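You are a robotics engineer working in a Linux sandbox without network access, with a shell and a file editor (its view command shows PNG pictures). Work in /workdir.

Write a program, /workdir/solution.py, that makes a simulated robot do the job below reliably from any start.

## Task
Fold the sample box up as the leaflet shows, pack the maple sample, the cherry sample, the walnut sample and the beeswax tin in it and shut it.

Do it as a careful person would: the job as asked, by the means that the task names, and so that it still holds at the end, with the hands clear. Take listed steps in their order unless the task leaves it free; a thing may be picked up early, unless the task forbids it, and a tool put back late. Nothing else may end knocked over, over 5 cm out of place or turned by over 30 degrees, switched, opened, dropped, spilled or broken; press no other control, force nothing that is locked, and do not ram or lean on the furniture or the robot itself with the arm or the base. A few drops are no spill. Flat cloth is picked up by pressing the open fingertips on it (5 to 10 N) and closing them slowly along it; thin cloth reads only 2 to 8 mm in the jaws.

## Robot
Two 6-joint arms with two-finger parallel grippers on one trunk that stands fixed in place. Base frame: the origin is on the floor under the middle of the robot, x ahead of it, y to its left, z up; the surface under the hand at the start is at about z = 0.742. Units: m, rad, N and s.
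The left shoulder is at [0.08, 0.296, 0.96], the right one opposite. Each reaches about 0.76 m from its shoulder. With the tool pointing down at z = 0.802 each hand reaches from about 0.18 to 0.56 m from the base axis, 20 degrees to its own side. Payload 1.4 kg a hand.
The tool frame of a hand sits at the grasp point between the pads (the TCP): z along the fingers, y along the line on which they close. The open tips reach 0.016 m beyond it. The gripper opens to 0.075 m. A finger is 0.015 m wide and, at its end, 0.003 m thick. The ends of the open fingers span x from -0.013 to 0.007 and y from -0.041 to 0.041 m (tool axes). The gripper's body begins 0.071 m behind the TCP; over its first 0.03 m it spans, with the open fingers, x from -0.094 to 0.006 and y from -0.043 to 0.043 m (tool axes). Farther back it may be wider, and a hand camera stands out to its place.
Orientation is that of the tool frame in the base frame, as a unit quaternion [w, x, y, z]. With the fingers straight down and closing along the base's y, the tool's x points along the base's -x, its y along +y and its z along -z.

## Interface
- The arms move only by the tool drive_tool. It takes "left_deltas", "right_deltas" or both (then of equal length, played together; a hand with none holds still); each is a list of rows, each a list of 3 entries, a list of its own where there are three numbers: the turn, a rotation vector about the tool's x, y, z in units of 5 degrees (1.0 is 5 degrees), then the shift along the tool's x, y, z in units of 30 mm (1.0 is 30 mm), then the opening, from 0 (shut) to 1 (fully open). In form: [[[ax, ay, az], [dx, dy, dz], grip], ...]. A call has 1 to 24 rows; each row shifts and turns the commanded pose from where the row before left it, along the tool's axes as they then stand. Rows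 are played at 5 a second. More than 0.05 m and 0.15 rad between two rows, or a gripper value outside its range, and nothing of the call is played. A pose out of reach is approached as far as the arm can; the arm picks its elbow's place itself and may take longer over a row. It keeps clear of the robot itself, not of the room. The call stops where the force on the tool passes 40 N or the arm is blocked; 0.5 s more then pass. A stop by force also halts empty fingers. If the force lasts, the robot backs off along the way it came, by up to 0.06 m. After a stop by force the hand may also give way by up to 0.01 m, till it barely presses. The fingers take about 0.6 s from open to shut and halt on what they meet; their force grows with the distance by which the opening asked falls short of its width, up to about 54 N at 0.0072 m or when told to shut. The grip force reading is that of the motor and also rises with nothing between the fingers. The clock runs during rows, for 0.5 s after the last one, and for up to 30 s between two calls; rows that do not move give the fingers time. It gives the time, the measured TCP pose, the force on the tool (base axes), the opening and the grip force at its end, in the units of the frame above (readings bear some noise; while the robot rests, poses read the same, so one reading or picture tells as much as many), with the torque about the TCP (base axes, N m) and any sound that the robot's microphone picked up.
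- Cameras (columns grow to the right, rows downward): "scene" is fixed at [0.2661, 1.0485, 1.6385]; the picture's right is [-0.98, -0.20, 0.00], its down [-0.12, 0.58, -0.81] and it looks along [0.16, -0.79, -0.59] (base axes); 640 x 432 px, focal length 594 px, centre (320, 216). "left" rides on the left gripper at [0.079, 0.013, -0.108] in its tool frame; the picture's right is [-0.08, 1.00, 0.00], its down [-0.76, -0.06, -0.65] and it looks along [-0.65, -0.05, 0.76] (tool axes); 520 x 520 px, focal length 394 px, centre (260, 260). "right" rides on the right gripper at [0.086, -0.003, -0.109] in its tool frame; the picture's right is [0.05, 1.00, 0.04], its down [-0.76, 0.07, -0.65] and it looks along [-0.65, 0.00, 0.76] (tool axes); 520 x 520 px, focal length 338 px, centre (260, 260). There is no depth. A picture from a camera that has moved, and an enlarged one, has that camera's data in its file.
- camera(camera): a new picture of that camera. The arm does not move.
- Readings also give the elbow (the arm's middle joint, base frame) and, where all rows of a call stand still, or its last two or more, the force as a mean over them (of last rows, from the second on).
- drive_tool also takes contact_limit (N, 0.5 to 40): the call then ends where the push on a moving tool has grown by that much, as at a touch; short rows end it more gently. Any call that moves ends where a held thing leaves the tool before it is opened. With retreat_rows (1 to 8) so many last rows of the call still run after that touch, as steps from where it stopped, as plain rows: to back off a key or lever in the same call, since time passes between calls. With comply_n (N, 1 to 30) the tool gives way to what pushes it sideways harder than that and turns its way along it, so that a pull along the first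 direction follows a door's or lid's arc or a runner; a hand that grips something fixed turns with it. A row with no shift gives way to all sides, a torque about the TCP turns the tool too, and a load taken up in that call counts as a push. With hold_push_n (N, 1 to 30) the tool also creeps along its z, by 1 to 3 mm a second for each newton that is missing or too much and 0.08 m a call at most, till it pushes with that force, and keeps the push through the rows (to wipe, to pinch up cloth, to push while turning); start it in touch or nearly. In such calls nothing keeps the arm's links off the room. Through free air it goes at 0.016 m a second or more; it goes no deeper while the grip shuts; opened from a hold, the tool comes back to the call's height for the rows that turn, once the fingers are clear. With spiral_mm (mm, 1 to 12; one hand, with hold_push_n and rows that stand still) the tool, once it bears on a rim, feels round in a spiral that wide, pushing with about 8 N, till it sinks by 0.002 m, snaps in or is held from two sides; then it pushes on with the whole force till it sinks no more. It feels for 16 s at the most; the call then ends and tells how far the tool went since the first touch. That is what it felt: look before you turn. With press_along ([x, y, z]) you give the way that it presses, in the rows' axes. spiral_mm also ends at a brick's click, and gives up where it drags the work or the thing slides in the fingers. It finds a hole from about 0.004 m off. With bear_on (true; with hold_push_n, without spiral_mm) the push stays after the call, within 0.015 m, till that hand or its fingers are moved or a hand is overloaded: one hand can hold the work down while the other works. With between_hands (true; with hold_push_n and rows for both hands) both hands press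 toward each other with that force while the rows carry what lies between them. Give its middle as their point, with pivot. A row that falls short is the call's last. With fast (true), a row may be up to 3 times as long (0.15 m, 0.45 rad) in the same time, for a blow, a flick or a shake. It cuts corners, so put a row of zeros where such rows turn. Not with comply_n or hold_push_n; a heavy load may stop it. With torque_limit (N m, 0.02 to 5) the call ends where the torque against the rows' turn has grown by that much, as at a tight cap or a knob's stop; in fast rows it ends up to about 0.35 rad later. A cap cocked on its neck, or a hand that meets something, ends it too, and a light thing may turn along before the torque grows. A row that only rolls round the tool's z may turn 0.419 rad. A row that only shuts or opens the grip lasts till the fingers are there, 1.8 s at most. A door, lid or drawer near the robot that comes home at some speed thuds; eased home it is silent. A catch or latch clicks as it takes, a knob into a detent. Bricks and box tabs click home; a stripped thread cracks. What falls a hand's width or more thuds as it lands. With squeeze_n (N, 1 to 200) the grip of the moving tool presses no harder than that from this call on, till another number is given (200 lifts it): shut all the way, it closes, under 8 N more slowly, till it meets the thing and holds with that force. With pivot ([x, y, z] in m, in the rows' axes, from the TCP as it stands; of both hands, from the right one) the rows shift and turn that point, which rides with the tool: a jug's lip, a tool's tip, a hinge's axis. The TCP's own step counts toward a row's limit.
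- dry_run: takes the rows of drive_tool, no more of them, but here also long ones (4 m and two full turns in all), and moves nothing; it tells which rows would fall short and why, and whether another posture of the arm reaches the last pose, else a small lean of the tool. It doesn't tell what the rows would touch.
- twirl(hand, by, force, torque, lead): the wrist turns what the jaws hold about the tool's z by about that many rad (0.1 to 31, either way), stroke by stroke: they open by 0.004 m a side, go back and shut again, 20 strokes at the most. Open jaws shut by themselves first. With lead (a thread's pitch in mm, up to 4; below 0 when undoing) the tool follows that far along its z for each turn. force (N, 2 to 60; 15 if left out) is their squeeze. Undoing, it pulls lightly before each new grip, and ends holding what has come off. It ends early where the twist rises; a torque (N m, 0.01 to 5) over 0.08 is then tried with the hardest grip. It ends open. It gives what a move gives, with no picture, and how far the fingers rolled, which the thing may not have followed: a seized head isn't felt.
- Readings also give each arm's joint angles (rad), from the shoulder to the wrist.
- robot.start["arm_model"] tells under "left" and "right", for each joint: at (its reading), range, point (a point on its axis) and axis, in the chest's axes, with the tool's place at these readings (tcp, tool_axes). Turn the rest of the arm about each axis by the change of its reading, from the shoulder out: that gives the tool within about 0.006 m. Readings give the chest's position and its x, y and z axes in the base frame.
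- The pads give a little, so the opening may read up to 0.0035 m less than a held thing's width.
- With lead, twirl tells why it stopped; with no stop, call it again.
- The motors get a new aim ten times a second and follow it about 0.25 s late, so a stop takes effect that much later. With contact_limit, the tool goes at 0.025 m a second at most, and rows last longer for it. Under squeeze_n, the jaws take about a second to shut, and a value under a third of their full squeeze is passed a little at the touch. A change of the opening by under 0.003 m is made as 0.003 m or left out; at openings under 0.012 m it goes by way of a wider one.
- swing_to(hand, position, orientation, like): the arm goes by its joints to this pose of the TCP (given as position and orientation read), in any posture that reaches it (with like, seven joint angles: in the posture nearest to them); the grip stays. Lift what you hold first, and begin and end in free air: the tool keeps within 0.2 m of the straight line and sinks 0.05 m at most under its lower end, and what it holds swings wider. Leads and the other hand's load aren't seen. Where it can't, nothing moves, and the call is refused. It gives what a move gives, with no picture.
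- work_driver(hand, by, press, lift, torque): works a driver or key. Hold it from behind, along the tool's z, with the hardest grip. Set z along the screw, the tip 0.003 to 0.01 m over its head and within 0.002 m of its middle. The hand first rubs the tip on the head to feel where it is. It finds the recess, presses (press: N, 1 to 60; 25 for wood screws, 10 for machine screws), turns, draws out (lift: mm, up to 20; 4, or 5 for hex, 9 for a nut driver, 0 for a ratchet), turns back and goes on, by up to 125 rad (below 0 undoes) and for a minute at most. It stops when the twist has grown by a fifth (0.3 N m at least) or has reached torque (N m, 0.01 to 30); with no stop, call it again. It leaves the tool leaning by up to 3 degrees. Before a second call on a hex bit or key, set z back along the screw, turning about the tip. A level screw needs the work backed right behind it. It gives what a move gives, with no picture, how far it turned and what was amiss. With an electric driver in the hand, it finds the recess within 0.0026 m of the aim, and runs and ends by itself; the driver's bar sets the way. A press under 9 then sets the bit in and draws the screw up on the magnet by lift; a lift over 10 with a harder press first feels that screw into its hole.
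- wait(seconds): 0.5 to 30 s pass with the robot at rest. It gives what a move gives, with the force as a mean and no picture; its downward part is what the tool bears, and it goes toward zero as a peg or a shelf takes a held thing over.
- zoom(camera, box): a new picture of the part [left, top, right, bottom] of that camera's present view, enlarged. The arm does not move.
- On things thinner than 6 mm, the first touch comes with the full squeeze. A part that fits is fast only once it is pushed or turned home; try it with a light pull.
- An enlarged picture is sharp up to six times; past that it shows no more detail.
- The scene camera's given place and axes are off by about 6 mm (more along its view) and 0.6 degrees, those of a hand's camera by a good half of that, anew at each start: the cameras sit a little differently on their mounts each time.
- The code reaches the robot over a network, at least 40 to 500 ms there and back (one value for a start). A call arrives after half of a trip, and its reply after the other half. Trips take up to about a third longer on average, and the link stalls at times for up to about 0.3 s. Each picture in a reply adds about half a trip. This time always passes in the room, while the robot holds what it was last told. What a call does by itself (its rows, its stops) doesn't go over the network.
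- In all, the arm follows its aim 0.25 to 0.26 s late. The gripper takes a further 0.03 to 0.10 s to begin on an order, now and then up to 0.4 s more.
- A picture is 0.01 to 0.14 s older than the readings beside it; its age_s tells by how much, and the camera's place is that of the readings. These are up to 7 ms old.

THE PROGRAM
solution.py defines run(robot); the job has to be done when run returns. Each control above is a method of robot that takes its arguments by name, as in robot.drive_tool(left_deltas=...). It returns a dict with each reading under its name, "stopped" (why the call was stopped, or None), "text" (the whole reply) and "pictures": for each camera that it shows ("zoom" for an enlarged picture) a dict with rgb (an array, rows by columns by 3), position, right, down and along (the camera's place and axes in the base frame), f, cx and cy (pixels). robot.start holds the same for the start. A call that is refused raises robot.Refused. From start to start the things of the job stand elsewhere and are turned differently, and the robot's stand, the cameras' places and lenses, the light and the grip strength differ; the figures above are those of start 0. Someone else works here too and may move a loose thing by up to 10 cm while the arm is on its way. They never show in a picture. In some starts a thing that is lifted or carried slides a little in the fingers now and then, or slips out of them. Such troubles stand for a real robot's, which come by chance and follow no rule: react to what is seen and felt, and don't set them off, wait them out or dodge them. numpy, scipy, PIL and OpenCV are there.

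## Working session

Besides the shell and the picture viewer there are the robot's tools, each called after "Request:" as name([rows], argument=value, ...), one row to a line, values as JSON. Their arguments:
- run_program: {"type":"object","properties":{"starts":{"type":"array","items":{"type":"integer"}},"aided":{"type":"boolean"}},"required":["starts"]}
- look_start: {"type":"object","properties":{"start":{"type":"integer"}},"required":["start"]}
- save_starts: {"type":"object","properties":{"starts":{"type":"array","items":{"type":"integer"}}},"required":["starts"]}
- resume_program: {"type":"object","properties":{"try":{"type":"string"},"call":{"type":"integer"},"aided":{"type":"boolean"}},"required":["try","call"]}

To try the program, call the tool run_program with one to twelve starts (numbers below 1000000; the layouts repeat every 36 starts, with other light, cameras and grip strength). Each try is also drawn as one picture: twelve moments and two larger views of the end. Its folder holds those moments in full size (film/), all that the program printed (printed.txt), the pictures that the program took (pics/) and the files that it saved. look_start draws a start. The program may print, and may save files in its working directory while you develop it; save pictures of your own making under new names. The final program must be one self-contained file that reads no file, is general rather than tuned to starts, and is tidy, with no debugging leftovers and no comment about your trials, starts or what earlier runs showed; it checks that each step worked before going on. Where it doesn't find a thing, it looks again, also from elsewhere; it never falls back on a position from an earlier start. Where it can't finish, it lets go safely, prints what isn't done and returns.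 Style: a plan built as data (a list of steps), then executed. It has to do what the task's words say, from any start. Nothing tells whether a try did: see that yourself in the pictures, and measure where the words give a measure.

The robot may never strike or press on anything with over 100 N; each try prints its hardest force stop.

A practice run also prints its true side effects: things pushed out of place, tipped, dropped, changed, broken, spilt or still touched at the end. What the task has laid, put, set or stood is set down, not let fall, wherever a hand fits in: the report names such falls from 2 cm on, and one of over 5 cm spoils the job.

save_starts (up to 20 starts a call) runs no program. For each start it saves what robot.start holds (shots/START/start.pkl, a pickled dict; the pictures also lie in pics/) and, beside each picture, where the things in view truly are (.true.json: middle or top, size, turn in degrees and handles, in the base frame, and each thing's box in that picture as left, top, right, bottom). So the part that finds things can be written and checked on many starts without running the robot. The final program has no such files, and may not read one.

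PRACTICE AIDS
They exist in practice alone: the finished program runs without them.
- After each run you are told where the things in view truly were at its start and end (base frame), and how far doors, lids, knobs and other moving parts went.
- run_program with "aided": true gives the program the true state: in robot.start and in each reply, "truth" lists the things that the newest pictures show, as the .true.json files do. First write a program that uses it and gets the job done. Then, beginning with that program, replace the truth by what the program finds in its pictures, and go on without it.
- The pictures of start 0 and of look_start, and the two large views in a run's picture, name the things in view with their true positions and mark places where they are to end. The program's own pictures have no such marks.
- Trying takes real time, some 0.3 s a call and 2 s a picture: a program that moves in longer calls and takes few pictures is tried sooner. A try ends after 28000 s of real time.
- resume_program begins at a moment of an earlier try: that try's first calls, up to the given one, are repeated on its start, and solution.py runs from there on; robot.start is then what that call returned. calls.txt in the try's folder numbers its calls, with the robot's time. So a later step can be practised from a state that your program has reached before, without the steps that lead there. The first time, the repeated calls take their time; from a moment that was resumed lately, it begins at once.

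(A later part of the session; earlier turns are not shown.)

```bash
cd /workdir && cat src/rig.py; cat src/plan.py
```

```text
# ---------------------------------------------------------------- the robot

class Failure(Exception):
    """A step can't be done."""


class Halt(Failure):
    """The robot has ended a move early."""


def tool_axes(along, x_hint):
    """Orientation with the fingers along a direction and the camera's side toward another."""
    z = unit(along)
    x = unit(np.asarray(x_hint, float) - z * (z @ x_hint))
    return np.column_stack([x, np.cross(z, x), z])


class Goal:
    """A true pose of a tool, with the force that it exerts there at one of its points and the jaws' gap."""

    def __init__(self, place, force=(0, 0, 0), point=(0, 0, 0), opening=None, rows=1):
        self.pose, self.opening, self.rows = place, opening, rows
        self.load = np.concatenate([force, np.cross(place[:3, :3] @ point, force)])


class Rig:
    """Moves the arms to true poses and takes pictures from true places."""

    clicks = 0

    def __init__(self, robot):
        self.robot = robot
        self.reply = robot.start
        self.arms = {hand: Arm(robot.start, hand) for hand in HANDS}
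        self.scene = View(robot.start["pictures"]["scene"], "scene")
        self.tints = dict.fromkeys(("scene", *HANDS), USUAL_TINT)

    def joints(self, hand):
        """The motor angles, sharpened by the finer reading of the tool's position."""
        q = read_joints(self.reply, hand)
        T, J = self.arms[hand].chain.jacobian(q)
        return q + np.linalg.pinv(J[:3], 0.05) @ (self.reply[hand + "_position"] - T[:3, 3])

    def tool(self, hand):
        arm = self.arms[hand]
        return arm.frames(arm.short_of(self.joints(hand)), swing=arm.drift[0])[0]

    def aim(self, hand):
        return self.arms[hand].tool(self.arms[hand].aim)

    def gap(self, hand):
        return self.reply[hand + "_finger_gap"]

    def balls(self, hand):
        return arm_balls(self.arms[hand], self.joints(hand), self.gap(hand))

    def push(self, hand, point):
        """The force that a point of the tool exerts, from how far the joints trail their command."""
        arm, q = self.arms[hand], self.joints(hand)
        T, points, axes = arm.chain.frames(q)
        torques = STIFFNESS * (arm.chain.solve(arm.sent, q)[0] - q - arm.drift * DEAD_BAND)
        levers = np.cross(axes, apply(T, point) - points)
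        return np.linalg.lstsq(levers / FRICTION[:, None], torques / FRICTION, rcond=None)[0]

    def cut_short(self, hand):
        """Whether the motors' effort shows that the robot has dropped the command that was sent."""
        arm, q = self.arms[hand], self.joints(hand)
        T, J = arm.chain.jacobian(q)
        if np.linalg.norm(arm.sent[:3, 3] - T[:3, 3]) < (0.012 if arm.load.any() else 0.035):
            return False
        felt = -J.T @ np.concatenate([self.reply[hand + "_force"], self.reply[hand + "_wrist_torque"]])
        missing = STIFFNESS * (arm.chain.solve(arm.sent, q)[0] - q) - felt
        weights = np.linalg.inv(J.T * np.repeat((1.5, 0.05), 3) ** 2 @ J + np.diag(FRICTION ** 2))
        return missing @ weights @ missing > felt @ weights @ felt + 40

    def play(self, paths, tries=3, **options):
        """Plays lists of (motor angles, load, opening), aiming beyond them by what the joints give under the load."""
        rows = {hand: [] for hand in paths}
        for k in range(max(map(len, paths.values()))):
            ahead, parts = {}, 1
            for hand, path in paths.items():
                arm = self.arms[hand]
                q, arm.load, arm.grip = path[min(k, len(path) - 1)]
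                arm.drift, arm.aim = np.clip(arm.drift + (q - arm.aim) / 0.006, -1, 1), q
                ahead[hand] = arm.chain.forward(arm.beyond(q, arm.load) + arm.drift * DEAD_BAND)
                shift, angle = np.linalg.norm(difference(arm.sent, ahead[hand]).reshape(2, 3), axis=1)
                parts = max(parts, 1 + int(shift / 0.0499), 1 + int(angle / 0.1499))
            for hand, T in ahead.items():
                arm = self.arms[hand]
                for left in range(parts, 0, -1):
                    step = inverse(arm.sent) @ blend(arm.sent, T, 1 / left)
                    arm.sent = T if left == 1 else arm.sent @ step
                    rows[hand].append(([np.round(rotvec_of(step[:3, :3]) / np.radians(5), 6).tolist(),
                                        np.round(step[:3, 3] / 0.03, 6).tolist(), float(arm.grip)], arm.sent, k))
        for first in range(0, len(rows[hand]), 24):
            for hand in rows:
                options[hand + "_deltas"], sent, steps = map(list, zip(*rows[hand][first:first + 24]))
                self.arms[hand].sent = sent[-1]
            before = {hand: self.joints(hand) for hand in HANDS if hand not in paths}
            self.reply = self.robot.drive_tool(**options)
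            self.clicks += self.reply["text"].count("click")
            if self.reply["stopped"] or any(map(self.cut_short, HANDS)):
                reason = self.reply["stopped"] or "the held thing left the tool"
                k = steps[:max(1, int((re.findall(r"row (\d+)", reason) or [24])[0]))][-1]
                paths = {hand: path[min(k, len(path) - 1):] for hand, path in paths.items()}
                for hand, path in paths.items():
                    self.arms[hand].grip = path[0][2]
                self.resume(before)
                card_slipped = "held thing" in reason and not any(len(arm.held) for arm in self.arms.values())
                jolted = "force" in reason and all(np.linalg.norm((self.arms[hand].tool(path[0][0]) - self.tool(hand))[:3, 3]) < 0.012
                                                   for hand, path in paths.items())
                if tries and (card_slipped or jolted):
                    return self.play(paths, tries - 1, **options)
                raise Halt("an arm was stopped on its way")
            if "out of reach" in self.reply["text"]:
                for hand in paths:
                    self.arms[hand].restart(self.joints(hand))
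                raise Halt("an arm has fallen short of its way")

    def resume(self, resting):
        """Takes up the commands after a stop, which drops them for both hands, so that a resting hand presses again."""
        self.reply, presses = self.robot.wait(seconds=1.0), {}
        for hand, arm in self.arms.items():
            if hand in resting and arm.load.any():
                presses[hand] = [(arm.aim, share * arm.load, arm.grip) for share in (0.3, 0.6, 0.8, 0.95)]
            arm.restart(resting.get(hand, self.joints(hand)))
        if presses:
            self.play(presses)

    def anchor(self, hand):
        """Makes a command that is only roughly known exact again. The hand has to be in free air."""
        arm = self.arms[hand]
        if arm.adrift and not arm.load.any():
            try:
                self.reply = self.robot.swing_to(
                    hand=hand, position=arm.sent[:3, 3].tolist(), like=self.reply[hand + "_joint angles"],
                    orientation=np.roll(Rotation.from_matrix(arm.sent[:3, :3]).as_quat(), 1).tolist())
                arm.adrift = bool(self.reply["stopped"])
            except self.robot.Refused:
                pass
            if arm.adrift:
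                arm.restart(self.joints(hand))

    def move(self, goals, speed=0.15, rest=0, **options):
        """Takes tools along straight lines through lists of goals, in step with each other."""
        goals = {hand: way if isinstance(way, list) else [way] for hand, way in goals.items()}
        paths = {hand: [(self.arms[hand].aim, self.arms[hand].load, self.arms[hand].grip)] for hand in goals}
        now = {hand: self.aim(hand) for hand in goals}
        for k in range(max(map(len, goals.values()))):
            ahead = {hand: way[k] for hand, way in goals.items() if k < len(way) and way[k] is not None}
            count = 1
            for hand, goal in ahead.items():
                step = difference(now[hand], goal.pose)
                count = max(count, goal.rows, int(np.ceil(max(
                    np.linalg.norm(step[:3]) / min(0.04, speed / 5), np.linalg.norm(step[3:]) / min(0.11, speed * 2),
                    np.linalg.norm(goal.load[:3] - paths[hand][-1][1][:3]) / 3))))
            for hand, path in paths.items():
                q, load, grip = path[-1]
                for share in np.arange(1, count + 1) / count:
                    if hand not in ahead:
                        path.append(path[-1])
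                        continue
                    goal = ahead[hand]
                    q, miss = self.arms[hand].solve(blend(now[hand], goal.pose, share), q)
                    if miss > 0.004:
                        raise Failure(f"the {hand} hand can't reach its way")
                    opening = grip if goal.opening is None else grip + (np.clip(goal.opening / 0.075, 0, 1) - grip) * share
                    path.append((q, load + (goal.load - load) * share, opening))
            now.update({hand: goal.pose for hand, goal in ahead.items()})
        self.play({hand: path[1:] + [path[-1]] * rest for hand, path in paths.items()}, **options)

    def swing(self, hand, stops):
        """Takes an arm through a list of motor angles."""
        arm, path = self.arms[hand], []
        fine = [a + (b - a) * share for a, b in zip([arm.aim] + stops, stops)
                for share in np.linspace(0, 1, 2 + int(np.abs(b - a).max() / 0.012))[1:]]
        T, q, previous = arm.sent, arm.aim, arm.aim
        for ahead in fine:
            step = difference(T, arm.chain.forward(ahead))
            if np.linalg.norm(step[:3]) > 0.046 or np.linalg.norm(step[3:]) > 0.14 or np.abs(ahead - q).max() > 0.17:
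                path.append(previous)
                T, q = arm.chain.forward(previous), previous
            previous = ahead
        self.play({hand: [(q, np.zeros(6), arm.grip) for q in path + [stops[-1]] * 3]})

    def look(self, hand):
        arm = self.arms[hand]
        picture = self.robot.camera(camera=hand)["pictures"][hand]
        view = View(picture, hand, self.tool(hand) @ arm.camera_on_tool(), self.tints[hand])
        view.joints, view.swing, view.gap = self.joints(hand), arm.drift[0], self.gap(hand)
        view.hide_solids(gripper_solids(view.gap), 6, arm.camera_on_tool())
        view.hide(self.balls(other_hand(hand)))
        view.hide(np.column_stack([apply(self.tool(hand), arm.held[:, :3]), arm.held[:, 3] + 0.003]))
        return view

    def look_scene(self, points):
        """An enlarged picture of the part of the scene that holds these points."""
        pixels = self.scene.pixels(points)
        low = np.clip(pixels.min(axis=0) - 8, 0, self.scene.size - 60)
        high = np.clip(pixels.max(axis=0) + 8, low + 60, self.scene.size)
        reply = self.robot.zoom(camera="scene", box=[int(v) for v in (*low, *high)])
        view = View(reply["pictures"]["zoom"], "scene", self.scene.place, self.tints["scene"])
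        view.hide(np.vstack([self.balls(hand) for hand in HANDS]))
        return view


FINGER_MARK = vec(0.0048, 0, 0.0165) + 0.003 * vec(-0.84, 0, -0.54)
JOINT_SCATTER = np.radians([0.06, 0.04, 0.04, 0.07, 0.1, 0.12])


class Survey:
    """Sightings of the flat blank and the fingertips, and the arms' and cameras' errors that explain them."""

    def __init__(self, rig, blank):
        self.rig = rig
        self.blanks = [blank]
        self.sightings = []
        self.fingertips = {}
        self.scene_error = np.zeros(6)

    def add(self, view, found):
        seen, covariance = found
        covariance = covariance + np.diag(vec(2, 2, 2, 8, 8, 4) * 1e-4) ** 2
        if view.camera in HANDS:
            _, points, axes = self.rig.arms[view.camera].frames(view.joints)
            R = self.blanks[-1][:3, :3]
            J = np.vstack([(np.cross(axes, self.blanks[-1][:3, 3] - points) @ R).T, (axes @ R).T]) * JOINT_SCATTER
            covariance = covariance + J @ J.T
        self.sightings.append((view.without_picture(), len(self.blanks) - 1, seen, np.linalg.inv(np.linalg.cholesky(covariance))))

    def place_of(self, view, errors=None):
        """Where a picture was truly taken from."""
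        if view.camera == "scene":
            return nudged(view.given, self.scene_error if errors is None else errors)
        arm = self.rig.arms[view.camera]
        return arm.frames(view.joints, errors, view.swing)[0] @ arm.camera_on_tool(errors)

    def misses(self, camera, errors, blanks):
        if camera == "scene":
            out = [errors / vec(0.006, 0.006, 0.012, 0.01, 0.01, 0.01)]
        else:
            arm = self.rig.arms[camera]
            out = [(errors - ERROR_USUAL) / ERROR_SPREAD]
            if camera in self.fingertips:
                view, travel, tips = self.fingertips[camera]
                marks = view.pixels(FINGER_MARK + np.outer([-0.5, 0.5], EY) * travel, arm.camera_on_tool(errors))
                thickness = (tips[3] - tips[2]) / 2
                out.append((marks - [tips[0] + thickness, tips[1] - thickness]).ravel() / 0.4)
        for view, stage, seen, weights in self.sightings:
            if view.camera == camera:
                out.append(weights @ difference(np.eye(4), inverse(blanks[stage]) @ self.place_of(view, errors) @ seen))
        return np.concatenate(out)

    def solve(self):
        """Gauss-Newton over the blank's place and the errors of both arms and the scene camera."""
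        def moved(step):
            return [nudged(blank, vec(u, v, step[0], 0, 0, angle))
                    for blank, (u, v, angle) in zip(self.blanks, step[1:ends[0]].reshape(-1, 3))]
        errors = {"scene": self.scene_error, **{hand: arm.errors for hand, arm in self.rig.arms.items()}}
        ends = np.cumsum([1 + 3 * len(self.blanks)] + [len(e) for e in errors.values()])
        for _ in range(3):
            rows, values = [], []
            for (camera, e), first, last in zip(errors.items(), ends, ends[1:]):
                value = self.misses(camera, e, self.blanks)
                J = np.zeros((len(value), ends[-1]))
                J[:, :ends[0]] = np.array([self.misses(camera, e, moved(d)) - value for d in 1e-6 * np.eye(ends[0])]).T
                J[:, first:last] = np.array([self.misses(camera, e + d, self.blanks) - value
                                             for d in 1e-6 * np.eye(len(e))]).T
                trust = (1 + (value / 4) ** 2) ** -0.5
                rows.append(J * 1e6 * trust[:, None])
                values.append(value * trust)
            step = -np.linalg.lstsq(np.vstack(rows), np.concatenate(values), rcond=None)[0]
            self.blanks = moved(step)
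            for e, first, last in zip(errors.values(), ends, ends[1:]):
                e += step[first:last]
            if np.abs(step).max() < 2e-3:
                break
        self.rig.scene.place = nudged(self.rig.scene.given, self.scene_error)


# ---------------------------------------------------------------- the plan

def spots(nearers, lidwards, best, per_cm=2.5):
    """Places on the box (cost, mm nearer, mm lidward), dearer with their distance from the best one."""
    return [(per_cm * np.hypot(u - best[0], v - best[1]) / 10, u, v) for u in nearers for v in lidwards]


def walls(names, alongs, best):
    """Places at which to clasp these walls, in mm along them."""
    across = {"near side": 96.5, "far side": -96.5, "front wall": -78, "flap": 285.5}
    return {name: [(abs(along - best) / 10, *((across[name], along) if name in SIDES else (along, across[name])))
                   for along in alongs] for name in names}


SIDES = ("near side", "far side")
LAGS = (0, 0.3, 0.6, 0.9)
FRONT_WALL = walls(["front wall"], (-30, 0, 30), 0)
ON_BASE = spots((-35, 0, 35), (15, 40, 60), (0, 0))
ON_LID = spots((-35, 0, 35), (155, 175, 200), (0, 210))
ALONG_MIDDLE = spots((0,), (50, 110, 160, 210), (0, 50), 0.4)
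ALONG_SIDE = spots((0,), (-68, -45, -20), (0, 0), 1.5)
ALONG_WING = spots((0,), (235, 252), (0, 225), 1.5)
ALONG_FLAP = spots((-40, 0, 40), (300,), (0, 300), 1.5)

# Each step: what it does, the method that does it, and that method's arguments.
PLAN = [
    ("find the blank and the things to pack", Job.look_around),
    ("set the things to pack aside", Job.clear_bench),
    ("bring the blank within reach", Job.slide, "first"),
    ("measure the arms against the blank", Job.recalibrate),
    ("start the near side", Job.prise, "near side", spots((0,), (45, 64), (0, 50), 1), spots((0,), (-68, -50), (0, -50), 1)),
    ("fold up the near side", Job.fold, "front", "near side", ALONG_SIDE, ON_BASE, 157, 78),
    ("draw the blank nearer", Job.slide, "front"),
    ("start the far side", Job.lever, "front", "far side", spots((-120, -128), (30, 50, 68), (-110, 30), 3),
     walls(["near side"], (-62, -40, -20), 0), 46, LAGS),
    ("fold up the far side", Job.fold, "front", "far side", ALONG_SIDE, ON_BASE, 166, 84),
    ("set the near side upright", Job.fold, "front", "near side", ALONG_SIDE, ON_BASE, 160, 84),
    ("turn in the far front ear", Job.tuck, "front", "far front ear", ALONG_MIDDLE),
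    ("turn in the near front ear", Job.tuck, "front", "near front ear", ALONG_MIDDLE),
    ("start the front wall", Job.lever, "lid", "wall top", spots((-40, 0, 40), (-127,), (0, -127), 1), walls(SIDES, (0, 20, 40, 62), 20), 50, LAGS),
    ("roll the front wall over the ears and lock it", Job.roll_front, ON_BASE),
    ("bring the lid within reach", Job.slide, "back"),
    ("turn in the far back ear", Job.nip, "far back ear", walls(["near side", "front wall"], (-45, -20), 0)),
    ("turn in the near back ear", Job.nip, "near back ear", walls(["far side", "front wall"], (-45, -20), 0)),
    ("start the flap", Job.lever, "front", "flap", spots((-40, 0, 40), (304, 312), (0, 300), 1), walls(SIDES, (-30, 0, 30, 55), 30), 42, LAGS),
    ("start the near wing", Job.lever, "front", "near wing", spots((114, 122), (200, 225, 250), (105, 215), 2),
     walls(["far side", "front wall"], (-30, 0, 30), 0), 46),
    ("start the far wing", Job.lever, "front", "far wing", spots((-114, -122), (200, 225, 250), (-105, 215), 2),
     walls(["near side", "front wall"], (0, 30, 60), 20), 43),
    ("fold up the back wall", Job.raise_back, FRONT_WALL),
    ("lay the lid back", Job.lay_back, FRONT_WALL),
    ("fold in the near wing", Job.fold, "lid", "near wing", ALONG_WING, ON_LID, 177, 88, 96),
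    ("fold in the far wing", Job.fold, "lid", "far wing", ALONG_WING, ON_LID, 177, 88, 96),
    ("fold in the flap", Job.fold, "lid", "flap", ALONG_FLAP, ON_LID, 135, 62),
    ("lift the lid off the table", Job.hoist, "back wall", ON_BASE, walls(["flap"], (-30, 0, 30), 0), 46),
    ("pack the maple sample", Job.pack, "maple sample"),
    ("pack the cherry sample", Job.pack, "cherry sample"),
    ("push the two samples together", Job.close_ranks),
    ("pack the walnut sample", Job.pack, "walnut sample"),
    ("pack the beeswax tin", Job.pack, "beeswax tin"),
    ("bring the lid over and tuck its flap in", Job.tuck_flap, FRONT_WALL),
    ("press the lid shut", Job.press_lid),
]
```

```bash
cd /workdir && cat src/carton.py; cat src/dev.py
```

```text
# ---------------------------------------------------------------- the box

def both_halves(*corners):
    return [(-u, v) for u, v in corners[::-1]] + list(corners)


# The blank in mm; u across, v toward the lid. Name: (parent, point on the crease, way out from it, outline).
MIDDLE_PANELS = {
    "base": (None, (0, 0), (0, 1), both_halves((96.5, -81.5), (96.5, 81.5))),
    "front wall": ("base", (0, -81.5), (0, -1), both_halves((98, -132.5), (98, -81.5))),
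    "wall top": ("front wall", (0, -132.5), (0, -1), both_halves((93.5, -139.5), (93.5, -132.5))),
    "inner wall": ("wall top", (0, -139.5), (0, -1), both_halves((91, -187.3), (93.5, -139.5))),
    "back wall": ("base", (0, 81.5), (0, 1), both_halves((96.7, 81.5), (96.7, 132.5))),
    "lid": ("back wall", (0, 132.5), (0, 1), both_halves((92, 132.5), (92, 285.5))),
    "flap": ("lid", (0, 285.5), (0, 1), both_halves((87.5, 285.5), (76, 328)))}
PAIRED_PANELS = {
    "side": ("base", (96.5, 0), (1, 0), [(96.5, -78), (147.5, -78), (147.5, 78), (96.5, 78)]),
    "front ear": ("side", (96.5, -78), (0, -1), [(99.5, -78), (99.5, -137), (135.5, -137), (145.5, -117), (145.5, -78)]),
    "back ear": ("side", (96.5, 78), (0, 1), [(99.5, 78), (99.5, 137), (135.5, 137), (145.5, 117), (145.5, 78)]),
    "wing": ("lid", (92, 209), (1, 0),
             [(92, 138.5), (103, 142), (115, 151.5), (126, 167), (135, 186), (135, 262), (92, 278.7)])}


class Panel:
    """A stiff piece of the blank, in the flat blank's frame."""

    def __init__(self, parent, crease, out, outline, mirror=1):
        self.parent = parent
        self.crease, self.out = vec(mirror * crease[0], crease[1], 0) / 1000, vec(mirror * out[0], out[1], 0)
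        self.axis = np.cross(self.out, EZ)
        self.corners = np.array([(mirror * u, v, 0) for u, v in outline]) / 1000
        self.length = np.max((self.corners - self.crease) @ self.out)
        normals, levels, marks, ways, self.beside = [EZ, -EZ], [CARD / 2] * 2, [], [], []
        for a, b in zip(self.corners, np.roll(self.corners, -1, axis=0)):
            normal = unit(np.cross(b - a, EZ))
            normals.append(normal * np.sign(normal @ (a - self.corners.mean(axis=0))))
            levels.append(normals[-1] @ a)
            self.beside.append((a + b) / 2 + 0.0003 * normals[-1])
            count = int(np.linalg.norm(b - a) / 0.0065)
            for share in (np.arange(count) + 0.5) / count:
                marks += [a + (b - a) * share + face * CARD / 2 * EZ for face in (1, -1)]
                ways += [unit(b - a)] * 2
        self.normals, self.levels, self.marks, self.ways = map(np.array, (normals, levels, marks, ways))


class Carton:
    """The box: where its base lies and how far each crease is bent, in degrees."""

    def __init__(self, place):
        self.place = place
        self.near = 1 if place[0, 0] < 0 else -1
        self.panels = {name: Panel(*shape) for name, shape in MIDDLE_PANELS.items()}
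        for word, mirror in (("near", self.near), ("far", -self.near)):
            for name, (parent, *shape) in PAIRED_PANELS.items():
                self.panels[f"{word} {name}"] = Panel(f"{word} side" if parent == "side" else parent, *shape, mirror)
        for panel in self.panels.values():
            joined = [any(np.all(other.normals @ point < other.levels) for other in self.panels.values()) for point in panel.beside]
            panel.kinds = 1 + np.array([True, True, *joined])
        self.angles = dict.fromkeys(self.panels, 0.0)
        self.locked = set()

    def way(self, nearer, lidward, up):
        return self.place[:3, :3] @ vec(self.near * nearer, lidward, up)

    def at(self, nearer, lidward, up):
        """A point given in mm from the middle of the base."""
        return self.place[:3, 3] + self.way(nearer, lidward, up) / 1000

    def measure(self, point):
        """The reverse of at."""
        return apply(inverse(self.place), point) * (1000 * self.near, 1000, 1000)

    def frames(self, changes=None):
        angles, frames = {**self.angles, **(changes or {})}, {None: self.place}
        for name, panel in self.panels.items():
            frames[name] = frames[panel.parent] @ about(panel.crease, turn(panel.axis, angles[name]))
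        return frames

    def carried_by(self, *names):
        names = list(names)
        for other, panel in self.panels.items():
            if panel.parent in names:
                names.append(other)
        return names

    def solids(self):
        frames = self.frames()
        return [apply(frames[name], panel.corners) for name, panel in self.panels.items()]

    def corners(self):
        return np.vstack(self.solids())

    def blocks(self, changes=None, but=()):
        frames = self.frames(changes)
        return [Block(frames[name], panel.corners.min(axis=0) - CARD / 2 * EZ, panel.corners.max(axis=0) + CARD / 2 * EZ)
                for name, panel in self.panels.items() if name not in but]

    def trace(self, frames, eye, rays):
        """For each ray, the depth at which it meets the card, and what it meets: 2 a face or crease, 1 a cut edge, 0 nothing."""
        depth, kind = np.full(len(rays), 9.0), np.zeros(len(rays), int)
        for name, panel in self.panels.items():
            slope = rays @ frames[name][:3, :3] @ panel.normals.T + 1e-12
            reach = (panel.levels - panel.normals @ apply(inverse(frames[name]), eye)) / slope
            entries = np.where(slope < 0, reach, -9.0)
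            entry = entries.max(axis=1)
            hit = (entry > 0) & (entry < np.where(slope > 0, reach, 9.0).min(axis=1)) & (entry < depth)
            depth[hit], kind[hit] = entry[hit], panel.kinds[entries[hit].argmax(axis=1)]
        return depth, kind

    def edges(self, view, frames, names):
        """The visible marks on these panels' edges: panel, point, pixel, ways along and across, brighter side."""
        owners = np.concatenate([[name] * len(self.panels[name].marks) for name in names])
        points = np.vstack([apply(frames[name], self.panels[name].marks) for name in names])
        ways = np.vstack([self.panels[name].ways @ frames[name][:3, :3].T for name in names])
        pixels, depth = view.pixels(points), apply(inverse(view.place), points)[:, 2]
        along = view.pixels(points + 0.001 * ways) - pixels
        keep = view.shows(pixels) & (depth > 0.03) & (np.linalg.norm(along, axis=1) * depth > 3e-4 * view.f)
        owners, points, pixels, depth, along = (part[keep] for part in (owners, points, pixels, depth, along))
        across = along[:, ::-1] * (1, -1) / np.linalg.norm(along, axis=1, keepdims=True)
        (depth_a, kind_a), (depth_b, kind_b) = (
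            self.trace(frames, view.place[:3, 3], view.rays(pixels + side * across)) for side in (-0.7, 0.7))
        keep = (np.minimum(depth_a, depth_b) > depth - 0.004) & ((kind_a != kind_b) | (np.abs(depth_a - depth_b) > 0.012))
        return [part[keep] for part in (owners, points, pixels, along, across, np.sign(kind_a - kind_b))]

    def contrast(self, view, edges, offsets):
        """How much each mark looks like its edge at these offsets (pixels) across it."""
        _, _, pixels, along, across, sign = edges
        steps = np.concatenate([offsets - 1, offsets + 1])
        line = pixels[:, None] + across[:, None] * steps[:, None]
        before, after = np.split(sum(sample(view.brown, line + along[:, None] * run) for run in range(-3, 4)) / 7, 2, axis=1)
        change = (before - after) / (before + after + 20)
        return np.where(sign[:, None] == 0, np.abs(change), change * sign[:, None])

    def search(self, views, name, spans):
        """Sets a crease, and those in doubt beyond it, to the angles that the pictures bear out best. Gives the score."""
        beyond = [other for other in self.carried_by(name)[1:] if other in spans]
        following = [other for other in beyond if not any(other in self.carried_by(between)[1:] for between in beyond)]
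        panels = [panel for panel in self.carried_by(name) if panel not in self.carried_by(*beyond)]
        candidates = np.arange(spans[name][0], spans[name][1] + 1, 1.0 if "lid" in panels else 1.5)
        scores, outcomes, guesses = -0.002 * np.abs(candidates - self.angles[name]), [], self.angles
        for k, angle in enumerate(candidates):
            for view in views:
                edges = self.edges(view, self.frames({name: angle}), panels)
                if len(edges[0]):
                    contrast = self.contrast(view, edges, np.arange(-2.0, 2.1)).max(axis=1)
                    scores[k] += np.sum(np.clip(contrast, 0, 0.11) - 0.065)
        scores = np.convolve(np.pad(scores, 1, "edge"), [0.5, 1, 0.5], "valid")
        for _ in range(4 if following else 1):
            best = np.argmax(scores)
            self.angles = {**guesses, name: float(candidates[best])}
            outcomes.append((scores[best] + sum(self.search(views, other, spans) for other in following), self.angles))
            scores[np.abs(candidates - candidates[best]) < 7] = -np.inf
        score, self.angles = max(outcomes, key=lambda outcome: outcome[0])
        return score

    def shift(self, views, names, reach):
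        """Moves the model over the table to where the pictures' card-coloured parts are."""
        frames, middle = self.frames(), self.at(0, 40, 0)
        step = max(0.003, reach / 15)
        steps = step * np.arange(-round(reach / step), round(reach / step) + 1)
        angles = 333 * steps
        moves = np.array([(x, y, 0) for x in steps for y in steps])
        scores = -0.1 * np.abs(angles)[:, None] - 40 * np.linalg.norm(moves, axis=1)
        for view in views:
            _, points, pixels, _, across, _ = self.edges(view, frames, names)
            inward = across * 2 * step * view.f / apply(inverse(view.place), points)[:, 2:]
            ahead, behind = (self.trace(frames, view.place[:3, 3], view.rays(pixels + k * inward))[1] > 0 for k in (1, -1))
            inward, points = (inward * np.where(ahead, 1, -1)[:, None])[ahead != behind], points[ahead != behind]
            card = np.clip(view.warmth, -0.04, 0.14)
            for k, angle in enumerate(angles if len(points) else ()):
                pixels = view.pixels(apply(about(middle, turn(EZ, angle)), points) + moves[:, None])
                fit = sum(sample(card, pixels + run * inward) - sample(card, pixels - run * inward) for run in (0.4, 1))
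                scores[k] += np.sum(np.where(view.shows(pixels), fit, 0.2), axis=1)
        k, move = np.unravel_index(scores.argmax(), scores.shape)
        self.place = pose(None, moves[move]) @ about(middle, turn(EZ, angles[k])) @ self.place

    def track(self, views, unsure, reach):
        """Finds the box again; unsure gives the span of angles in which to look for the creases that were worked."""
        sure = [name for name in self.panels if name not in self.carried_by(*unsure)]
        self.shift(views, sure, reach)
        if reach > 0.05:
            self.shift(views, sure, 0.021)
        self.refine(views, sure, (), (0.008, 0.005, 0.003, 0.002))
        for name in unsure:
            if self.panels[name].parent in sure:
                self.search(views, name, unsure)
        tally = self.refine(views, list(self.panels), unsure, (0.004, 0.003))
        astray = [name for name, (fitting, sought) in tally.items() if name not in (*unsure, *self.locked)
                  and abs(self.angles[name]) > 5 and fitting < 0.4 * sought - 4]
        for name in astray:
            self.search(views, name, {name: (self.angles[name] - 24, self.angles[name] + 24)})
        return self.refine(views, list(self.panels), (*unsure, *astray), (0.002, 0.0015))

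    def refine(self, views, names, unsure, searches):
        """Fits place and angles to the edges. Tells for each panel how many marks fit and how many were looked for."""
        creases = list(self.panels)[1:]
        loose = [4 if name in unsure else 0.001 if name in self.locked or abs(self.angles[name]) < 0.01 else 0.8 for name in creases]
        spread = np.concatenate([[0.01, 0.01, 0.05], np.radians(loose)] + [
            np.repeat((0.004, 0.003) if view.camera == "scene" else (0.001, 0.005), 3) for view in views])
        total = np.zeros(len(spread))
        for search in searches:
            frames, rows, gaps, tally = self.frames(), [np.diag(1 / spread)], [-total / spread], {}
            for k, view in enumerate(views):
                edges = owners, points, pixels, _, across, _ = self.edges(view, frames, names)
                if not len(owners):
                    continue
                scale = view.f / apply(inverse(view.place), points)[:, 2]
                window = np.maximum(search * scale, 2.0)
                offsets = np.arange(-np.ceil(window.max()), np.ceil(window.max()) + 0.1, 0.25)
                contrast = self.contrast(view, edges, offsets) * np.maximum(1 - 0.5 * (offsets / window[:, None]) ** 4, 0)
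                gap, noise = offsets[contrast.argmax(axis=1)], np.maximum(0.0006 * scale, 0.7)
                weight = np.clip(contrast.max(axis=1) / 0.06 - 0.5, 0, 1) / (1 + (2 * gap / window) ** 2) / noise
                motions = [EX + 0 * points, EY + 0 * points, np.cross(EZ, points - self.place[:3, 3])]
                for name in creases:
                    panel, T = self.panels[name], frames[name]
                    motions.append(np.cross(T[:3, :3] @ panel.axis, points - apply(T, panel.crease))
                                   * np.isin(owners, self.carried_by(name))[:, None])
                for other in range(len(views)):
                    motions += [-(other == k) * (axis + 0 * points) for axis in np.eye(3)]
                    motions += [-(other == k) * np.cross(axis, points - view.place[:3, 3]) for axis in np.eye(3)]
                slopes = np.sum((view.pixels(points + 1e-5 * np.array(motions)) - pixels) * across, axis=2).T * 1e5
                rows.append(slopes * weight[:, None])
                gaps.append(gap * weight)
                fits = (contrast.max(axis=1) > 0.05) & (np.abs(gap) < 1.7 * noise)
                for name in self.panels:
                    tally[name] = tally.get(name, 0) + vec(fits[owners == name].sum(), np.sum(owners == name))
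            step = np.linalg.lstsq(np.vstack(rows), np.concatenate(gaps), rcond=None)[0]
            total += step
            self.place = pose(rot(EZ * step[2]) @ self.place[:3, :3], self.place[:3, 3] + (*step[:2], 0))
            for name, change in zip(creases, step[3:]):
                self.angles[name] += np.degrees(change)
            for view, change in zip(views, step[3 + len(creases):].reshape(-1, 6)):
                view.place = pose(rot(change[3:]) @ view.place[:3, :3], view.place[:3, 3] + change[:3])
        return {name: tally.get(name, vec(0, 0)) for name in self.panels}


import copy, pickle, time, os, traceback
np.set_printoptions(precision=1,suppress=True,linewidth=200)
class Spy:
    """Logs every call."""
    def __init__(s,robot):
        s.robot=robot; s.start=robot.start; s.Refused=robot.Refused; s.log=[]; s.n=0; s.tag=''; s.last=robot.start; s.truth={}; s.job=None
    def __getattr__(s,name):
        f=getattr(s.robot,name)
        def call(**kw):
            s.n+=1
            r=f(**kw)
            if 'clock' in r:
                if r.get('truth'): s.truth={t['name'].replace('sample box ',''):t for t in r['truth']}
                s.last=r; s.log.append(dict(kind='move',box=angles(s),n=s.n,tag=s.tag,grip={h:a.grip for h,a in s.job.rig.arms.items()} if s.job else None,load={h:a.load for h,a in s.job.rig.arms.items()} if s.job else None,sent={h:a.sent.copy() for h,a in s.job.rig.arms.items()} if s.job else None,aim={h:a.aim.copy() for h,a in s.job.rig.arms.items()} if s.job else None,r={k:v for k,v in r.items() if k not in('pictures','truth')}))
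                extra=[l for l in r['text'].split('\n') if not l.startswith(('left_','right_','clock','chest','left joints','right joints','stops so far'))]
                if extra: print('   [%d]'%s.n,' | '.join(extra)[:300])
            for k,p in (r.get('pictures') or {}).items():
                if r.get('truth'): s.truth={t['name'].replace('sample box ',''):t for t in r['truth']}
                s.log.append(dict(kind='pic',n=s.n,cam=kw.get('camera',k),tag=s.tag,pic=p,truth=s.truth,r={k:v for k,v in s.last.items() if k not in('pictures','truth')}))
            return r
        return call
def angles(spy):
    T=spy.truth; b=T.get('sample box')
    return ' '.join('%s=%g'%(''.join(w[0] for w in n.split()) if n!='lid' else 'lid',t['now']) for n,t in sorted(T.items()) if 'now' in t and abs(t['now'])>1.5)+(' box %s %s tilt %s'%(b['centre'],b['yaw'],b['tilt']) if b else '')
def checkpoint(job,name):
    spy=job.rig.robot; job.rig.robot=None
    pickle.dump((job,spy.n,spy.start),open('ck_%s.pkl'%name,'wb')); job.rig.robot=spy
    print('CHECKPOINT',name,'call',spy.n,'clock',spy.last['clock'])
def restore(spy,path,later=None):
    import glob
    job,n,start=pickle.load(open(glob.glob('/workdir/runs/'+path.replace('/','*/ck_')+'.pkl')[0],'rb'))
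    job.rig.robot=spy; job.rig.reply=spy.start if 'clock' in spy.start else job.rig.reply; spy.last=job.rig.reply; spy.start=start; spy.n=n; spy.job=job
    for k,v in Job(type('R',(),dict(start=start))).__dict__.items(): job.__dict__.setdefault(k,v)
    for a in job.rig.arms.values(): a.__dict__.setdefault('adrift',False)
    if job.carton: job.carton.panels=Carton(job.carton.place).panels
    if job.carton and job.carton.locked: job.carton.angles.update({'wall top':81,'inner wall':98.5,'near side':89.5,'far side':89.5}); job.carton.locked|={'near side','far side'}
    if later:
        r,n=later.split(':'); spy.n=int(n); e=[e for e in pickle.load(open(glob.glob('/workdir/runs/'+r+'*/log.pkl')[0],'rb'))['log'] if e['kind']=='move' and e['n']<=int(n)][-1]
        job.rig.reply=spy.last=e['r']
        for h,a in job.rig.arms.items(): a.sent=e['sent'][h]; a.aim=e['aim'][h]; a.grip=e.get('grip',{}).get(h,min(1,e['r'][h+'_finger_gap']/.075)); a.load=e.get('load',{}).get(h,np.zeros(6))
    return job
def run(robot):
    spy=Spy(robot)
    try: main(spy)
    except Exception: traceback.print_exc(file=_sys.stdout)
    finally:
        pickle.dump(dict(start=spy.start,log=spy.log),open('log.pkl','wb'))
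        print(' '*2400)


def tname(c,n):
    n=n.replace('near','right' if c.near>0 else 'left').replace('far','left' if c.near>0 else 'right')
    return n.replace('wing','lid wing').replace('flap','lid flap')
def short(n): return ''.join(w[0] for w in n.split()) if ' ' in n and 'wing' not in n else n.replace('ear ','').replace('ar ','')
def report(job,views,before,unsure,reach,tally):
    spy=job.rig.robot; c=job.carton; T={}
    for e in [e for e in spy.log if e['kind']=='pic'][-len(views):]: T.update(e['truth'])
    spy.log.append(dict(kind='watch',n=spy.n,before=before,after=copy.deepcopy(c),places=[v.place for v in views],hidden=[np.packbits(v.hidden) for v in views],unsure=unsure,reach=reach,truth=T))
    out=[]
    for n,a in c.angles.items():
        t=T.get(tname(c,n),{}).get('now')
        if n in (unsure or {}) or (t is not None and abs(t-a)>3): out.append('%s=%.0f(%s)[%d/%d]'%(short(n),a,t,*tally[n]))
    d=difference(before[0].place,c.place); b=T.get('sample box')
    print('  [%d] watch'%spy.n,' '.join(out),'fit %d/%d'%tuple(sum(tally.values())),'moved',(d[:2]*1000).round(),'%.1f'%np.degrees(d[5]),*(('err',((c.place[:3,3]-b['centre'])*1000).round(),'tilt',b['tilt']) if b else ()))
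def peek(job,cam='scene',tag=''):
    spy=job.rig.robot; spy.tag=tag
    if cam=='scene': c=job.carton.corners(); job.rig.look_scene(np.vstack([c,c+0.05*EZ]))
    else: spy.camera(camera=cam)
    spy.tag=''; print(f'  [{spy.n}] {tag}:',angles(spy))
def mm(job,p): return (apply(inverse(job.carton.place),p)*1000*(job.carton.near,1,1)).round(1)
def dirn(job,f): return (job.carton.place[:3,:3].T@f*(job.carton.near,1,1)).round(1)
def s1(job,h,tip=None,tag=''):
    rig=job.rig; tip=TIP if tip is None else tip
    print('   ',tag,h[0],'aim',mm(job,apply(rig.aim(h),tip)),'is',mm(job,apply(rig.tool(h),tip)),'F',dirn(job,rig.reply[h+'_force']),'push',dirn(job,rig.push(h,tip)),'g%.1f'%(rig.gap(h)*1000))
def true_angle(job,n): return job.rig.robot.truth.get(tname(job.carton,n),{}).get('now')
def steps(job,first,last=None):
    for k,(words,action,*args) in list(enumerate(PLAN))[first:last]:
        t=time.time(); print('STEP',k,words); action(job,*args); checkpoint(job,'s%d'%k); print('   (%.0f s)'%(time.time()-t),angles(job.rig.robot))
def tell(job,what,o,more=''):
    T=o.poses[min(1,len(o.poses)-1)]; f=lambda v:'('+' '.join('%.0f'%x for x in v)+')'
    if job.carton: print('   %s cost %.0f room %.2f at %s lean %.0f z %s q %s q3>%.0f %s'%(what,o.cost,o.room,f(mm(job,apply(T,TIP))),np.degrees(np.arccos(min(1,-T[2,2]))),f(dirn(job,T[:3,2]*100)[:2]),f(np.degrees(o.postures[0])),np.degrees(min(q[2] for q in o.postures)),more),o.detail if isinstance(o.detail,(int,float)) else '')
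def items_truth(job):
    T=job.rig.robot.truth; b=T['sample box']; B=pose(turn(EZ,b['yaw']),b['centre'])
    print('    items',[(n[:3],*(apply(inverse(B),T[n]['centre'])*1000*(job.carton.near,1,1)).round().astype(int).tolist(),round((T[n]['yaw']-b['yaw']+90)%180-90)) for n in job.items if n in T],'want',[job.carton.measure(job.berth(n)[:3,3])[:2].round().astype(int).tolist() for n in job.items])
```

```bash
cd /workdir && sed -n 1,260p src/fold.py
```

```text
# ---------------------------------------------------------------- folding

ROLLED = ("front wall", "wall top", "inner wall")
# Where the base lies for the work: how far toward the front's hand, least distance from the robot and from the table's rim.
STATIONS = {"first": (0.07, 0.44, 0.19), "front": (0.07, 0.395, 0.09), "back": (-0.01, 0.395, 0.09)}
# Angles of back wall and lid as both are lifted by their free edge.
RISING = ((0, 0), (1, 1), (4, 4), (11, 10), (19, 15), (32, 16), (48, 16), (64, 16), (79, 16), (90, 17))
STAND_OFF = pose(None, (0.03, 0, -0.06))


def springback(angle):
    """By how many degrees a crease opens again after it was bent that far."""
    return min(angle, 0.42 * angle + 6)


def corner_drop(R):
    """How far the middle of a leaning fingertip stands above its lower corner."""
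    return 0.005 * abs(R[2, 0]) * EZ


class Crease:
    """A panel's crease, at the spot where a finger works it."""

    DEPTH, BEHIND = 0.014, 0.012

    def __init__(self, carton, name, spot=(0, 0)):
        panel, T = carton.panels[name], carton.place
        self.name, self.width = name, np.ptp(panel.corners @ panel.axis)
        self.length = max(np.max((carton.panels[other].corners - panel.crease) @ panel.out) for other in carton.carried_by(name))
        self.span, self.radius = self.length + self.BEHIND, self.length - self.DEPTH
        self.out, self.axis = T[:3, :3] @ panel.out, T[:3, :3] @ panel.axis
        self.origin = apply(T, panel.crease)
        self.origin += self.axis * (self.axis @ (carton.at(*spot, 0) - self.origin))

    def radial(self, angle):
        return cosd(angle) * self.out + sind(angle) * EZ

    def normal(self, angle):
        return self.radial(angle + 90)

    def finger(self, R, gap):
        """The tip of the outer finger's pad in the tool frame."""
        return TIP + np.sign(R[:, 1] @ self.out) * gap / 2 * EY

    def straddles(self):
        """(Cost, orientation) of a hand whose jaws close across the crease."""
        for side, lean in itertools.product((1, -1), range(-40, 41, 10)):
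            yield lean ** 2 / 30, turn(self.out, lean) @ tool_axes(-EZ, side * self.axis)

    def above(self, R):
        return tip_at(R, self.origin + 0.02 * self.out + 0.08 * EZ)

    def pinched(self, R, roll):
        """The pose with the inner fingertip on the card just behind the crease and the outer one at the panel's edge."""
        point = self.origin - self.BEHIND * self.out + CARD / 2 * EZ + corner_drop(R)
        return tip_at(turn(self.axis, roll) @ R, point, self.finger(R, -self.span))

    def pinching(self, R, roll, opening=None, push=4, press=23):
        return Goal(self.pinched(R, roll), -press * EZ - push * self.out, self.finger(R, -self.span), opening, 2)

    def pushed(self, angle, moment=0.0):
        """Where the tip of a finger is that holds the panel at an angle, and the force that it needs."""
        face = self.origin - CARD / 2 * self.normal(angle)
        if angle > 90:
            return face + self.radius * self.radial(angle), moment / self.radius * (self.normal(angle) - 0.25 * self.radial(angle))
        way, depth = self.normal(max(angle, 80)), min(self.DEPTH, self.length * sind(angle))
        return face + self.length * self.radial(angle) - depth * EZ, moment / self.length * way / (way @ self.normal(angle))

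    def stages(self, R, start, peak):
        """Poses that a hand passes as it pushes the panel from one angle to another."""
        return [self.above(R)] + [tip_at(R, self.pushed(angle)[0] + outside * self.out, self.finger(R, gap))
                                  for angle, gap, outside in ((start, 0.066, 0.008), (min(80, peak), 0.035, 0), (peak, 0.035, 0))]

    def held_at(self, point):
        """The angle at which the panel is held by a finger with its tip at this point, and the tip's distance from the crease."""
        run, rise = (point - self.origin) @ self.out, (point - self.origin) @ EZ
        radius = max(np.hypot(run, rise), CARD)
        if run > CARD / 2:
            return np.degrees(np.arccos(min(1, (run - CARD / 2) / self.length))), radius
        return np.degrees(np.arctan2(-run, rise) + np.arcsin(CARD / 2 / radius)) + 90, radius


class Job(Bench):
    stiffness = 0.026

    def hand(self, role):
        """The hand at the box's "front" or the one at its "lid"."""
        return HANDS[(role == "lid") == (self.carton.near > 0)]

    def slide(self, station):
        """Drags the box, its lid still flat, to a station with the fingertips of both hands."""
        carton, rig, target = self.carton, self.rig, self.workplace(station)
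        self.station = station
        for _ in range(4):
            middle = pose(None, (0, 0.07, 0))
            miss = difference(carton.place @ middle, target @ middle)
            print('slide miss', miss[:2]*1000, np.degrees(miss[5:])) #D
            if np.linalg.norm(miss[:2]) < 0.015 and abs(miss[5]) < 0.06:
                return
            motions = [blend(carton.place @ middle, target @ middle, share) @ inverse(carton.place @ middle)
                       for share in np.linspace(0, 1.08, 7)]
            ways = {}
            for hand in HANDS:
                self.park(hand)
                self.set_gap(hand, 0)
            for role, lidwards in (("front", (-25, 15) if carton.locked else (-60, -105)), ("lid", (200, 260, 305))):
                hand, options = self.hand(role), []
                for nearer, lidward in itertools.product((0, 65), lidwards):
                    track = [apply(motion, carton.at(nearer, lidward, 1.5)) for motion in motions]
                    points = (track[0] + 0.03 * EZ, *track[::3], track[-1] + 0.06 * EZ)
                    options += [Option(2 * cost + nearer / 30, [tip_at(R, point) for point in points], (R, track))
                                for cost, R in self.leanings(hand, track[3], 30) if self.tabletop.room(np.array(track)) > 0.015]
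                option = self.choose(hand, options, still=2)
                self.travel(hand, option.postures[0])
                R, track = option.detail
                pull = 5 * (track[-1] - track[0]) / max(0.008, np.linalg.norm(track[-1] - track[0]))
                ways[hand] = [Goal(option.poses[1], -11 * EZ, TIP)] + [Goal(tip_at(R, p), pull - 11 * EZ, TIP) for p in track[1:]]
            rig.move({hand: [Goal(way[0].pose)] + way for hand, way in ways.items()}, speed=0.03)
            for _ in range(3):
                lags = {hand: (apply(way[-1].pose, TIP) - apply(rig.tool(hand), TIP)) * (1, 1, 0) for hand, way in ways.items()}
                print('    lags', [l*1000 for l in lags.values()]) #D
                if np.abs(list(lags.values())).max() < 0.005:
                    break
                rig.move({hand: Goal(pose(None, np.clip(lag, -0.02, 0.02)) @ rig.aim(hand), rig.arms[hand].load[:3], TIP)
                          for hand, lag in lags.items()}, speed=0.03)
            stand = {hand: rig.tool(hand) for hand in HANDS}
            rig.move({hand: [Goal(T, -7 * EZ, TIP), Goal(T), Goal(raised(T, 0.05), rows=3)] for hand, T in stand.items()})
            carton.place = target.copy()
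            self.inspect(self.hand("front"), 0.12)
        raise Failure("the box doesn't slide to its place")

    def prise(self, name, firsts, seconds, least=13):
        """Starts the first panel: one hand springs its edge off the table in a pinch, so that the other gets a deeper bite."""
        rig, carton, starter, finisher = self.rig, self.carton, self.hand("lid"), self.hand("front")
        if carton.angles[name] >= least:
            return

        def options(spots, roll):
            for cost, *spot in spots:
                crease = Crease(carton, name, spot)
                yield from (Option(cost + more, [crease.above(R), crease.pinched(R, -5), crease.pinched(R, roll)], (R, spot))
                            for more, R in crease.straddles() if R[2, 0] < (0.4 if roll > 10 else 1))

        self.free_hands()
        second, first = self.team(self.feasible(finisher, options(seconds, 34), 0.07, press=22),
                                  self.feasible(starter, options(firsts, 6), 0.063, press=22))
        self.approach(starter, first, 0.063)
        self.approach(finisher, second, 0.07, joining=True)
        self.recheck(*HANDS)
        self.unsure = {name: (0, 50)}
        (R, start), (S, finish) = ((option.detail[0], Crease(carton, name, option.detail[1])) for option in (first, second))
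        push = self.feel_edge(starter, R, start)
        rig.move({starter: [start.pinching(R, -4.5, push=push, press=10), start.pinching(R, -3.5)]})
        s1(self, starter, start.finger(R, start.span), 'pressed'); print(angles(rig.robot)) #D
        self.bite(starter, R, start, -3.5, start.span - 0.0032)
        rig.move({starter: [start.pinching(R, roll) for roll in (0, 3, 6)]})
        print('     sprung', rig.gap(starter), rig.reply[starter+'_gripper_force'], angles(rig.robot)) #D
        finish.origin += finish.out * (finish.out @ (start.origin - finish.origin))
        rig.move({finisher: [Goal(raised(finish.pinched(S, -1), 0.02)), Goal(finish.pinched(S, -1)), finish.pinching(S, -1, push=0)]}, speed=0.06)
        s1(self, finisher, finish.finger(S, -rig.gap(finisher)), 'pressed'); print(angles(rig.robot)) #D
        self.bite(finisher, S, finish, -1, finish.span)
        peek(self, finisher, 'bitten') #D
        rig.move({starter: start.pinching(R, 6, 0.072, 0), finisher: finish.pinching(S, 0)})
        self.let_go(starter, 0.08)
        print('     alone', rig.gap(finisher), rig.reply[finisher+'_gripper_force'], angles(rig.robot)) #D
        tighter = rig.arms[finisher].grip * 0.075 - 0.0032
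        rig.move({finisher: [finish.pinching(S, roll, tighter if roll > 17 else None) for roll in range(2, 35, 4)]})
        print('     peak', rig.gap(finisher), rig.reply[finisher+'_gripper_force'], angles(rig.robot)); s1(self, finisher, finish.finger(S, -rig.gap(finisher))) #D
        rig.move({finisher: [*(finish.pinching(S, roll) for roll in (26, 18, 12)), finish.pinching(S, 9, 0.072, 0)]})
        self.let_go(finisher, 0.08)
        self.watch(*HANDS, reach=0.03)
        if carton.angles[name] < least:
            raise Failure(f"the {name} doesn't come off the table")

    def feel_edge(self, hand, R, crease):
        """Sets the outer fingertip on the table and slides it in till it shoves a flat panel's edge. Gives the push that this took."""
        rig, tip, tipped, push = self.rig, crease.finger(R, crease.span), turn(crease.axis, -6) @ R, 1.5
        edge = crease.pushed(0)[0] + corner_drop(R)
        over = Goal(tip_at(tipped, edge + 0.008 * (crease.out + EZ), tip))
        rig.move({hand: over}, speed=0.08)
        self.settle(hand, over, 0.002)
        for step in (0.008, 0.003, 0.003, 0.003, 0.003):
            rig.move({hand: Goal(raised(rig.aim(hand), -step))}, speed=0.04, rest=2)
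            s1(self, hand, tip, 'touch') #D
            if rig.push(hand, tip)[2] < -1.8:
                break
        inside = vec(*(edge - 0.005 * crease.out)[:2], apply(rig.tool(hand), tip)[2])
        for _ in range(8):
            rig.move({hand: Goal(tip_at(tipped, inside, tip), -2 * EZ - push * crease.out, tip, rows=2)}, speed=0.02, rest=1)
            s1(self, hand, tip, 'edge %.1f' % push) #D
            if (apply(rig.tool(hand), tip) - inside) @ crease.out < 0.0015:
                break
            push += 0.6
        crease.origin += (np.eye(3) - np.outer(crease.axis, crease.axis)) @ (apply(rig.tool(hand), tip) - edge)
        return push

    def bite(self, hand, R, crease, roll, gap):
        """Closes the jaws of a pinching hand step by step, till they squeeze the panel."""
        for closer in np.arange(3) * 0.0032:
            self.rig.move({hand: crease.pinching(R, roll, gap - closer)}, rest=1)
            print('     bite', self.rig.gap(hand), self.rig.reply[hand+'_gripper_force'], angles(self.rig.robot)) #D
            if self.rig.reply[hand + "_gripper_force"] > 9:
                return

    def lever(self, role, name, pins, handles, tilt, lags=(0,), least=12):
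        """Starts a flat panel's crease: one hand pins the panel to the table, the other tilts the box up by a wall."""
        hand, rig, carton = self.hand(role), self.rig, self.carton
        crease, risen, options = Crease(carton, name), copy.copy(carton), []
        if carton.angles[name] >= least:
            return

        def tilted(T, angle, lag=0.0):
            """A pose that goes along with the box, but for a share of the turn, by which the wall bends or swivels in the jaws."""
            pivot = T[:3, 3] if abs(T[:3, 1] @ crease.axis) > 0.7 else apply(withdrawn(T, -0.028), TIP)
            return about(crease.origin, turn(crease.axis, -angle)) @ about(pivot, turn(crease.axis, lag * angle)) @ T

        for (cost, T), lag in itertools.product(self.clasps(handles), lags):
            options.append(Option(cost + 40 * lag, [withdrawn(T), T, tilted(T, tilt / 2, lag), tilted(T, tilt, lag)], lag))
        risen.place = tilted(carton.place, tilt)
        self.free_hands()
        lifters = self.feasible(hand, options, 0.03, but=carton.carried_by(*handles))
        option = self.hold(other_hand(hand), pins, lifters, 27, risen.blocks(but=carton.carried_by(name)))
        lag, rest = option.detail, tilt - springback(tilt)
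        print('    lag', lag) #D
        self.approach(hand, option, 0.034, joining=True)
        T, crease = self.clasp(hand, option, 0, 10 if lag else 30), Crease(carton, name)
        self.unsure = {name: (0, 45)}
        rig.move({hand: [Goal(tilted(T, angle, lag), 1.5 * EZ) for angle in np.linspace(0, tilt, 6)[1:]]}, speed=0.06, rest=1)
        s1(self, hand) #D
        peek(self, tag='lever') #D
        rig.move({hand: [Goal(tilted(T, angle, lag)) for angle in np.linspace(tilt, rest, 4)]}, speed=0.08)
        self.let_go(other_hand(hand), 0.08)
        rig.move({hand: [Goal(tilted(T, angle, lag)) for angle in np.linspace(rest, 0, 4)]}, speed=0.06, rest=1)
        self.let_go(hand)
        self.watch(*HANDS)
        if carton.angles[name] < least:
            raise Failure(f"the {name} stays flat")

    def hoist(self, name, holds, handles, tilt, least=10):
        """Starts a flat panel's crease: one hand holds the base down, the other lifts the lid by a standing panel."""
        hand, rig, carton = self.hand("lid"), self.rig, self.carton
        if carton.angles[name] >= least:
            return

        def lifted(T, angle):
            crease = Crease(carton, name)
            return about(crease.origin, turn(crease.axis, angle - carton.angles[name])) @ T

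        options = [Option(cost, [withdrawn(T), T, lifted(T, tilt / 2), lifted(T, tilt)]) for cost, T in self.clasps(handles)]
        self.free_hands()
        option = self.hold(other_hand(hand), holds, self.feasible(hand, options, 0.03, but=list(handles)), 15)
        self.approach(hand, option, 0.034, joining=True)
        T, rest = self.clasp(hand, option, 0, 30), tilt - springback(tilt)
        self.unsure = {name: (0, 45), "lid": (-10, 25)}
        rig.move({hand: [Goal(lifted(T, angle), EZ) for angle in np.linspace(carton.angles[name], tilt, 6)]}, speed=0.1, rest=1)
        s1(self, hand); peek(self, tag='lever') #D
        rig.move({hand: [Goal(lifted(T, angle)) for angle in np.linspace(tilt, rest, 4)]}, speed=0.1, rest=1)
        self.let_go(hand)
```

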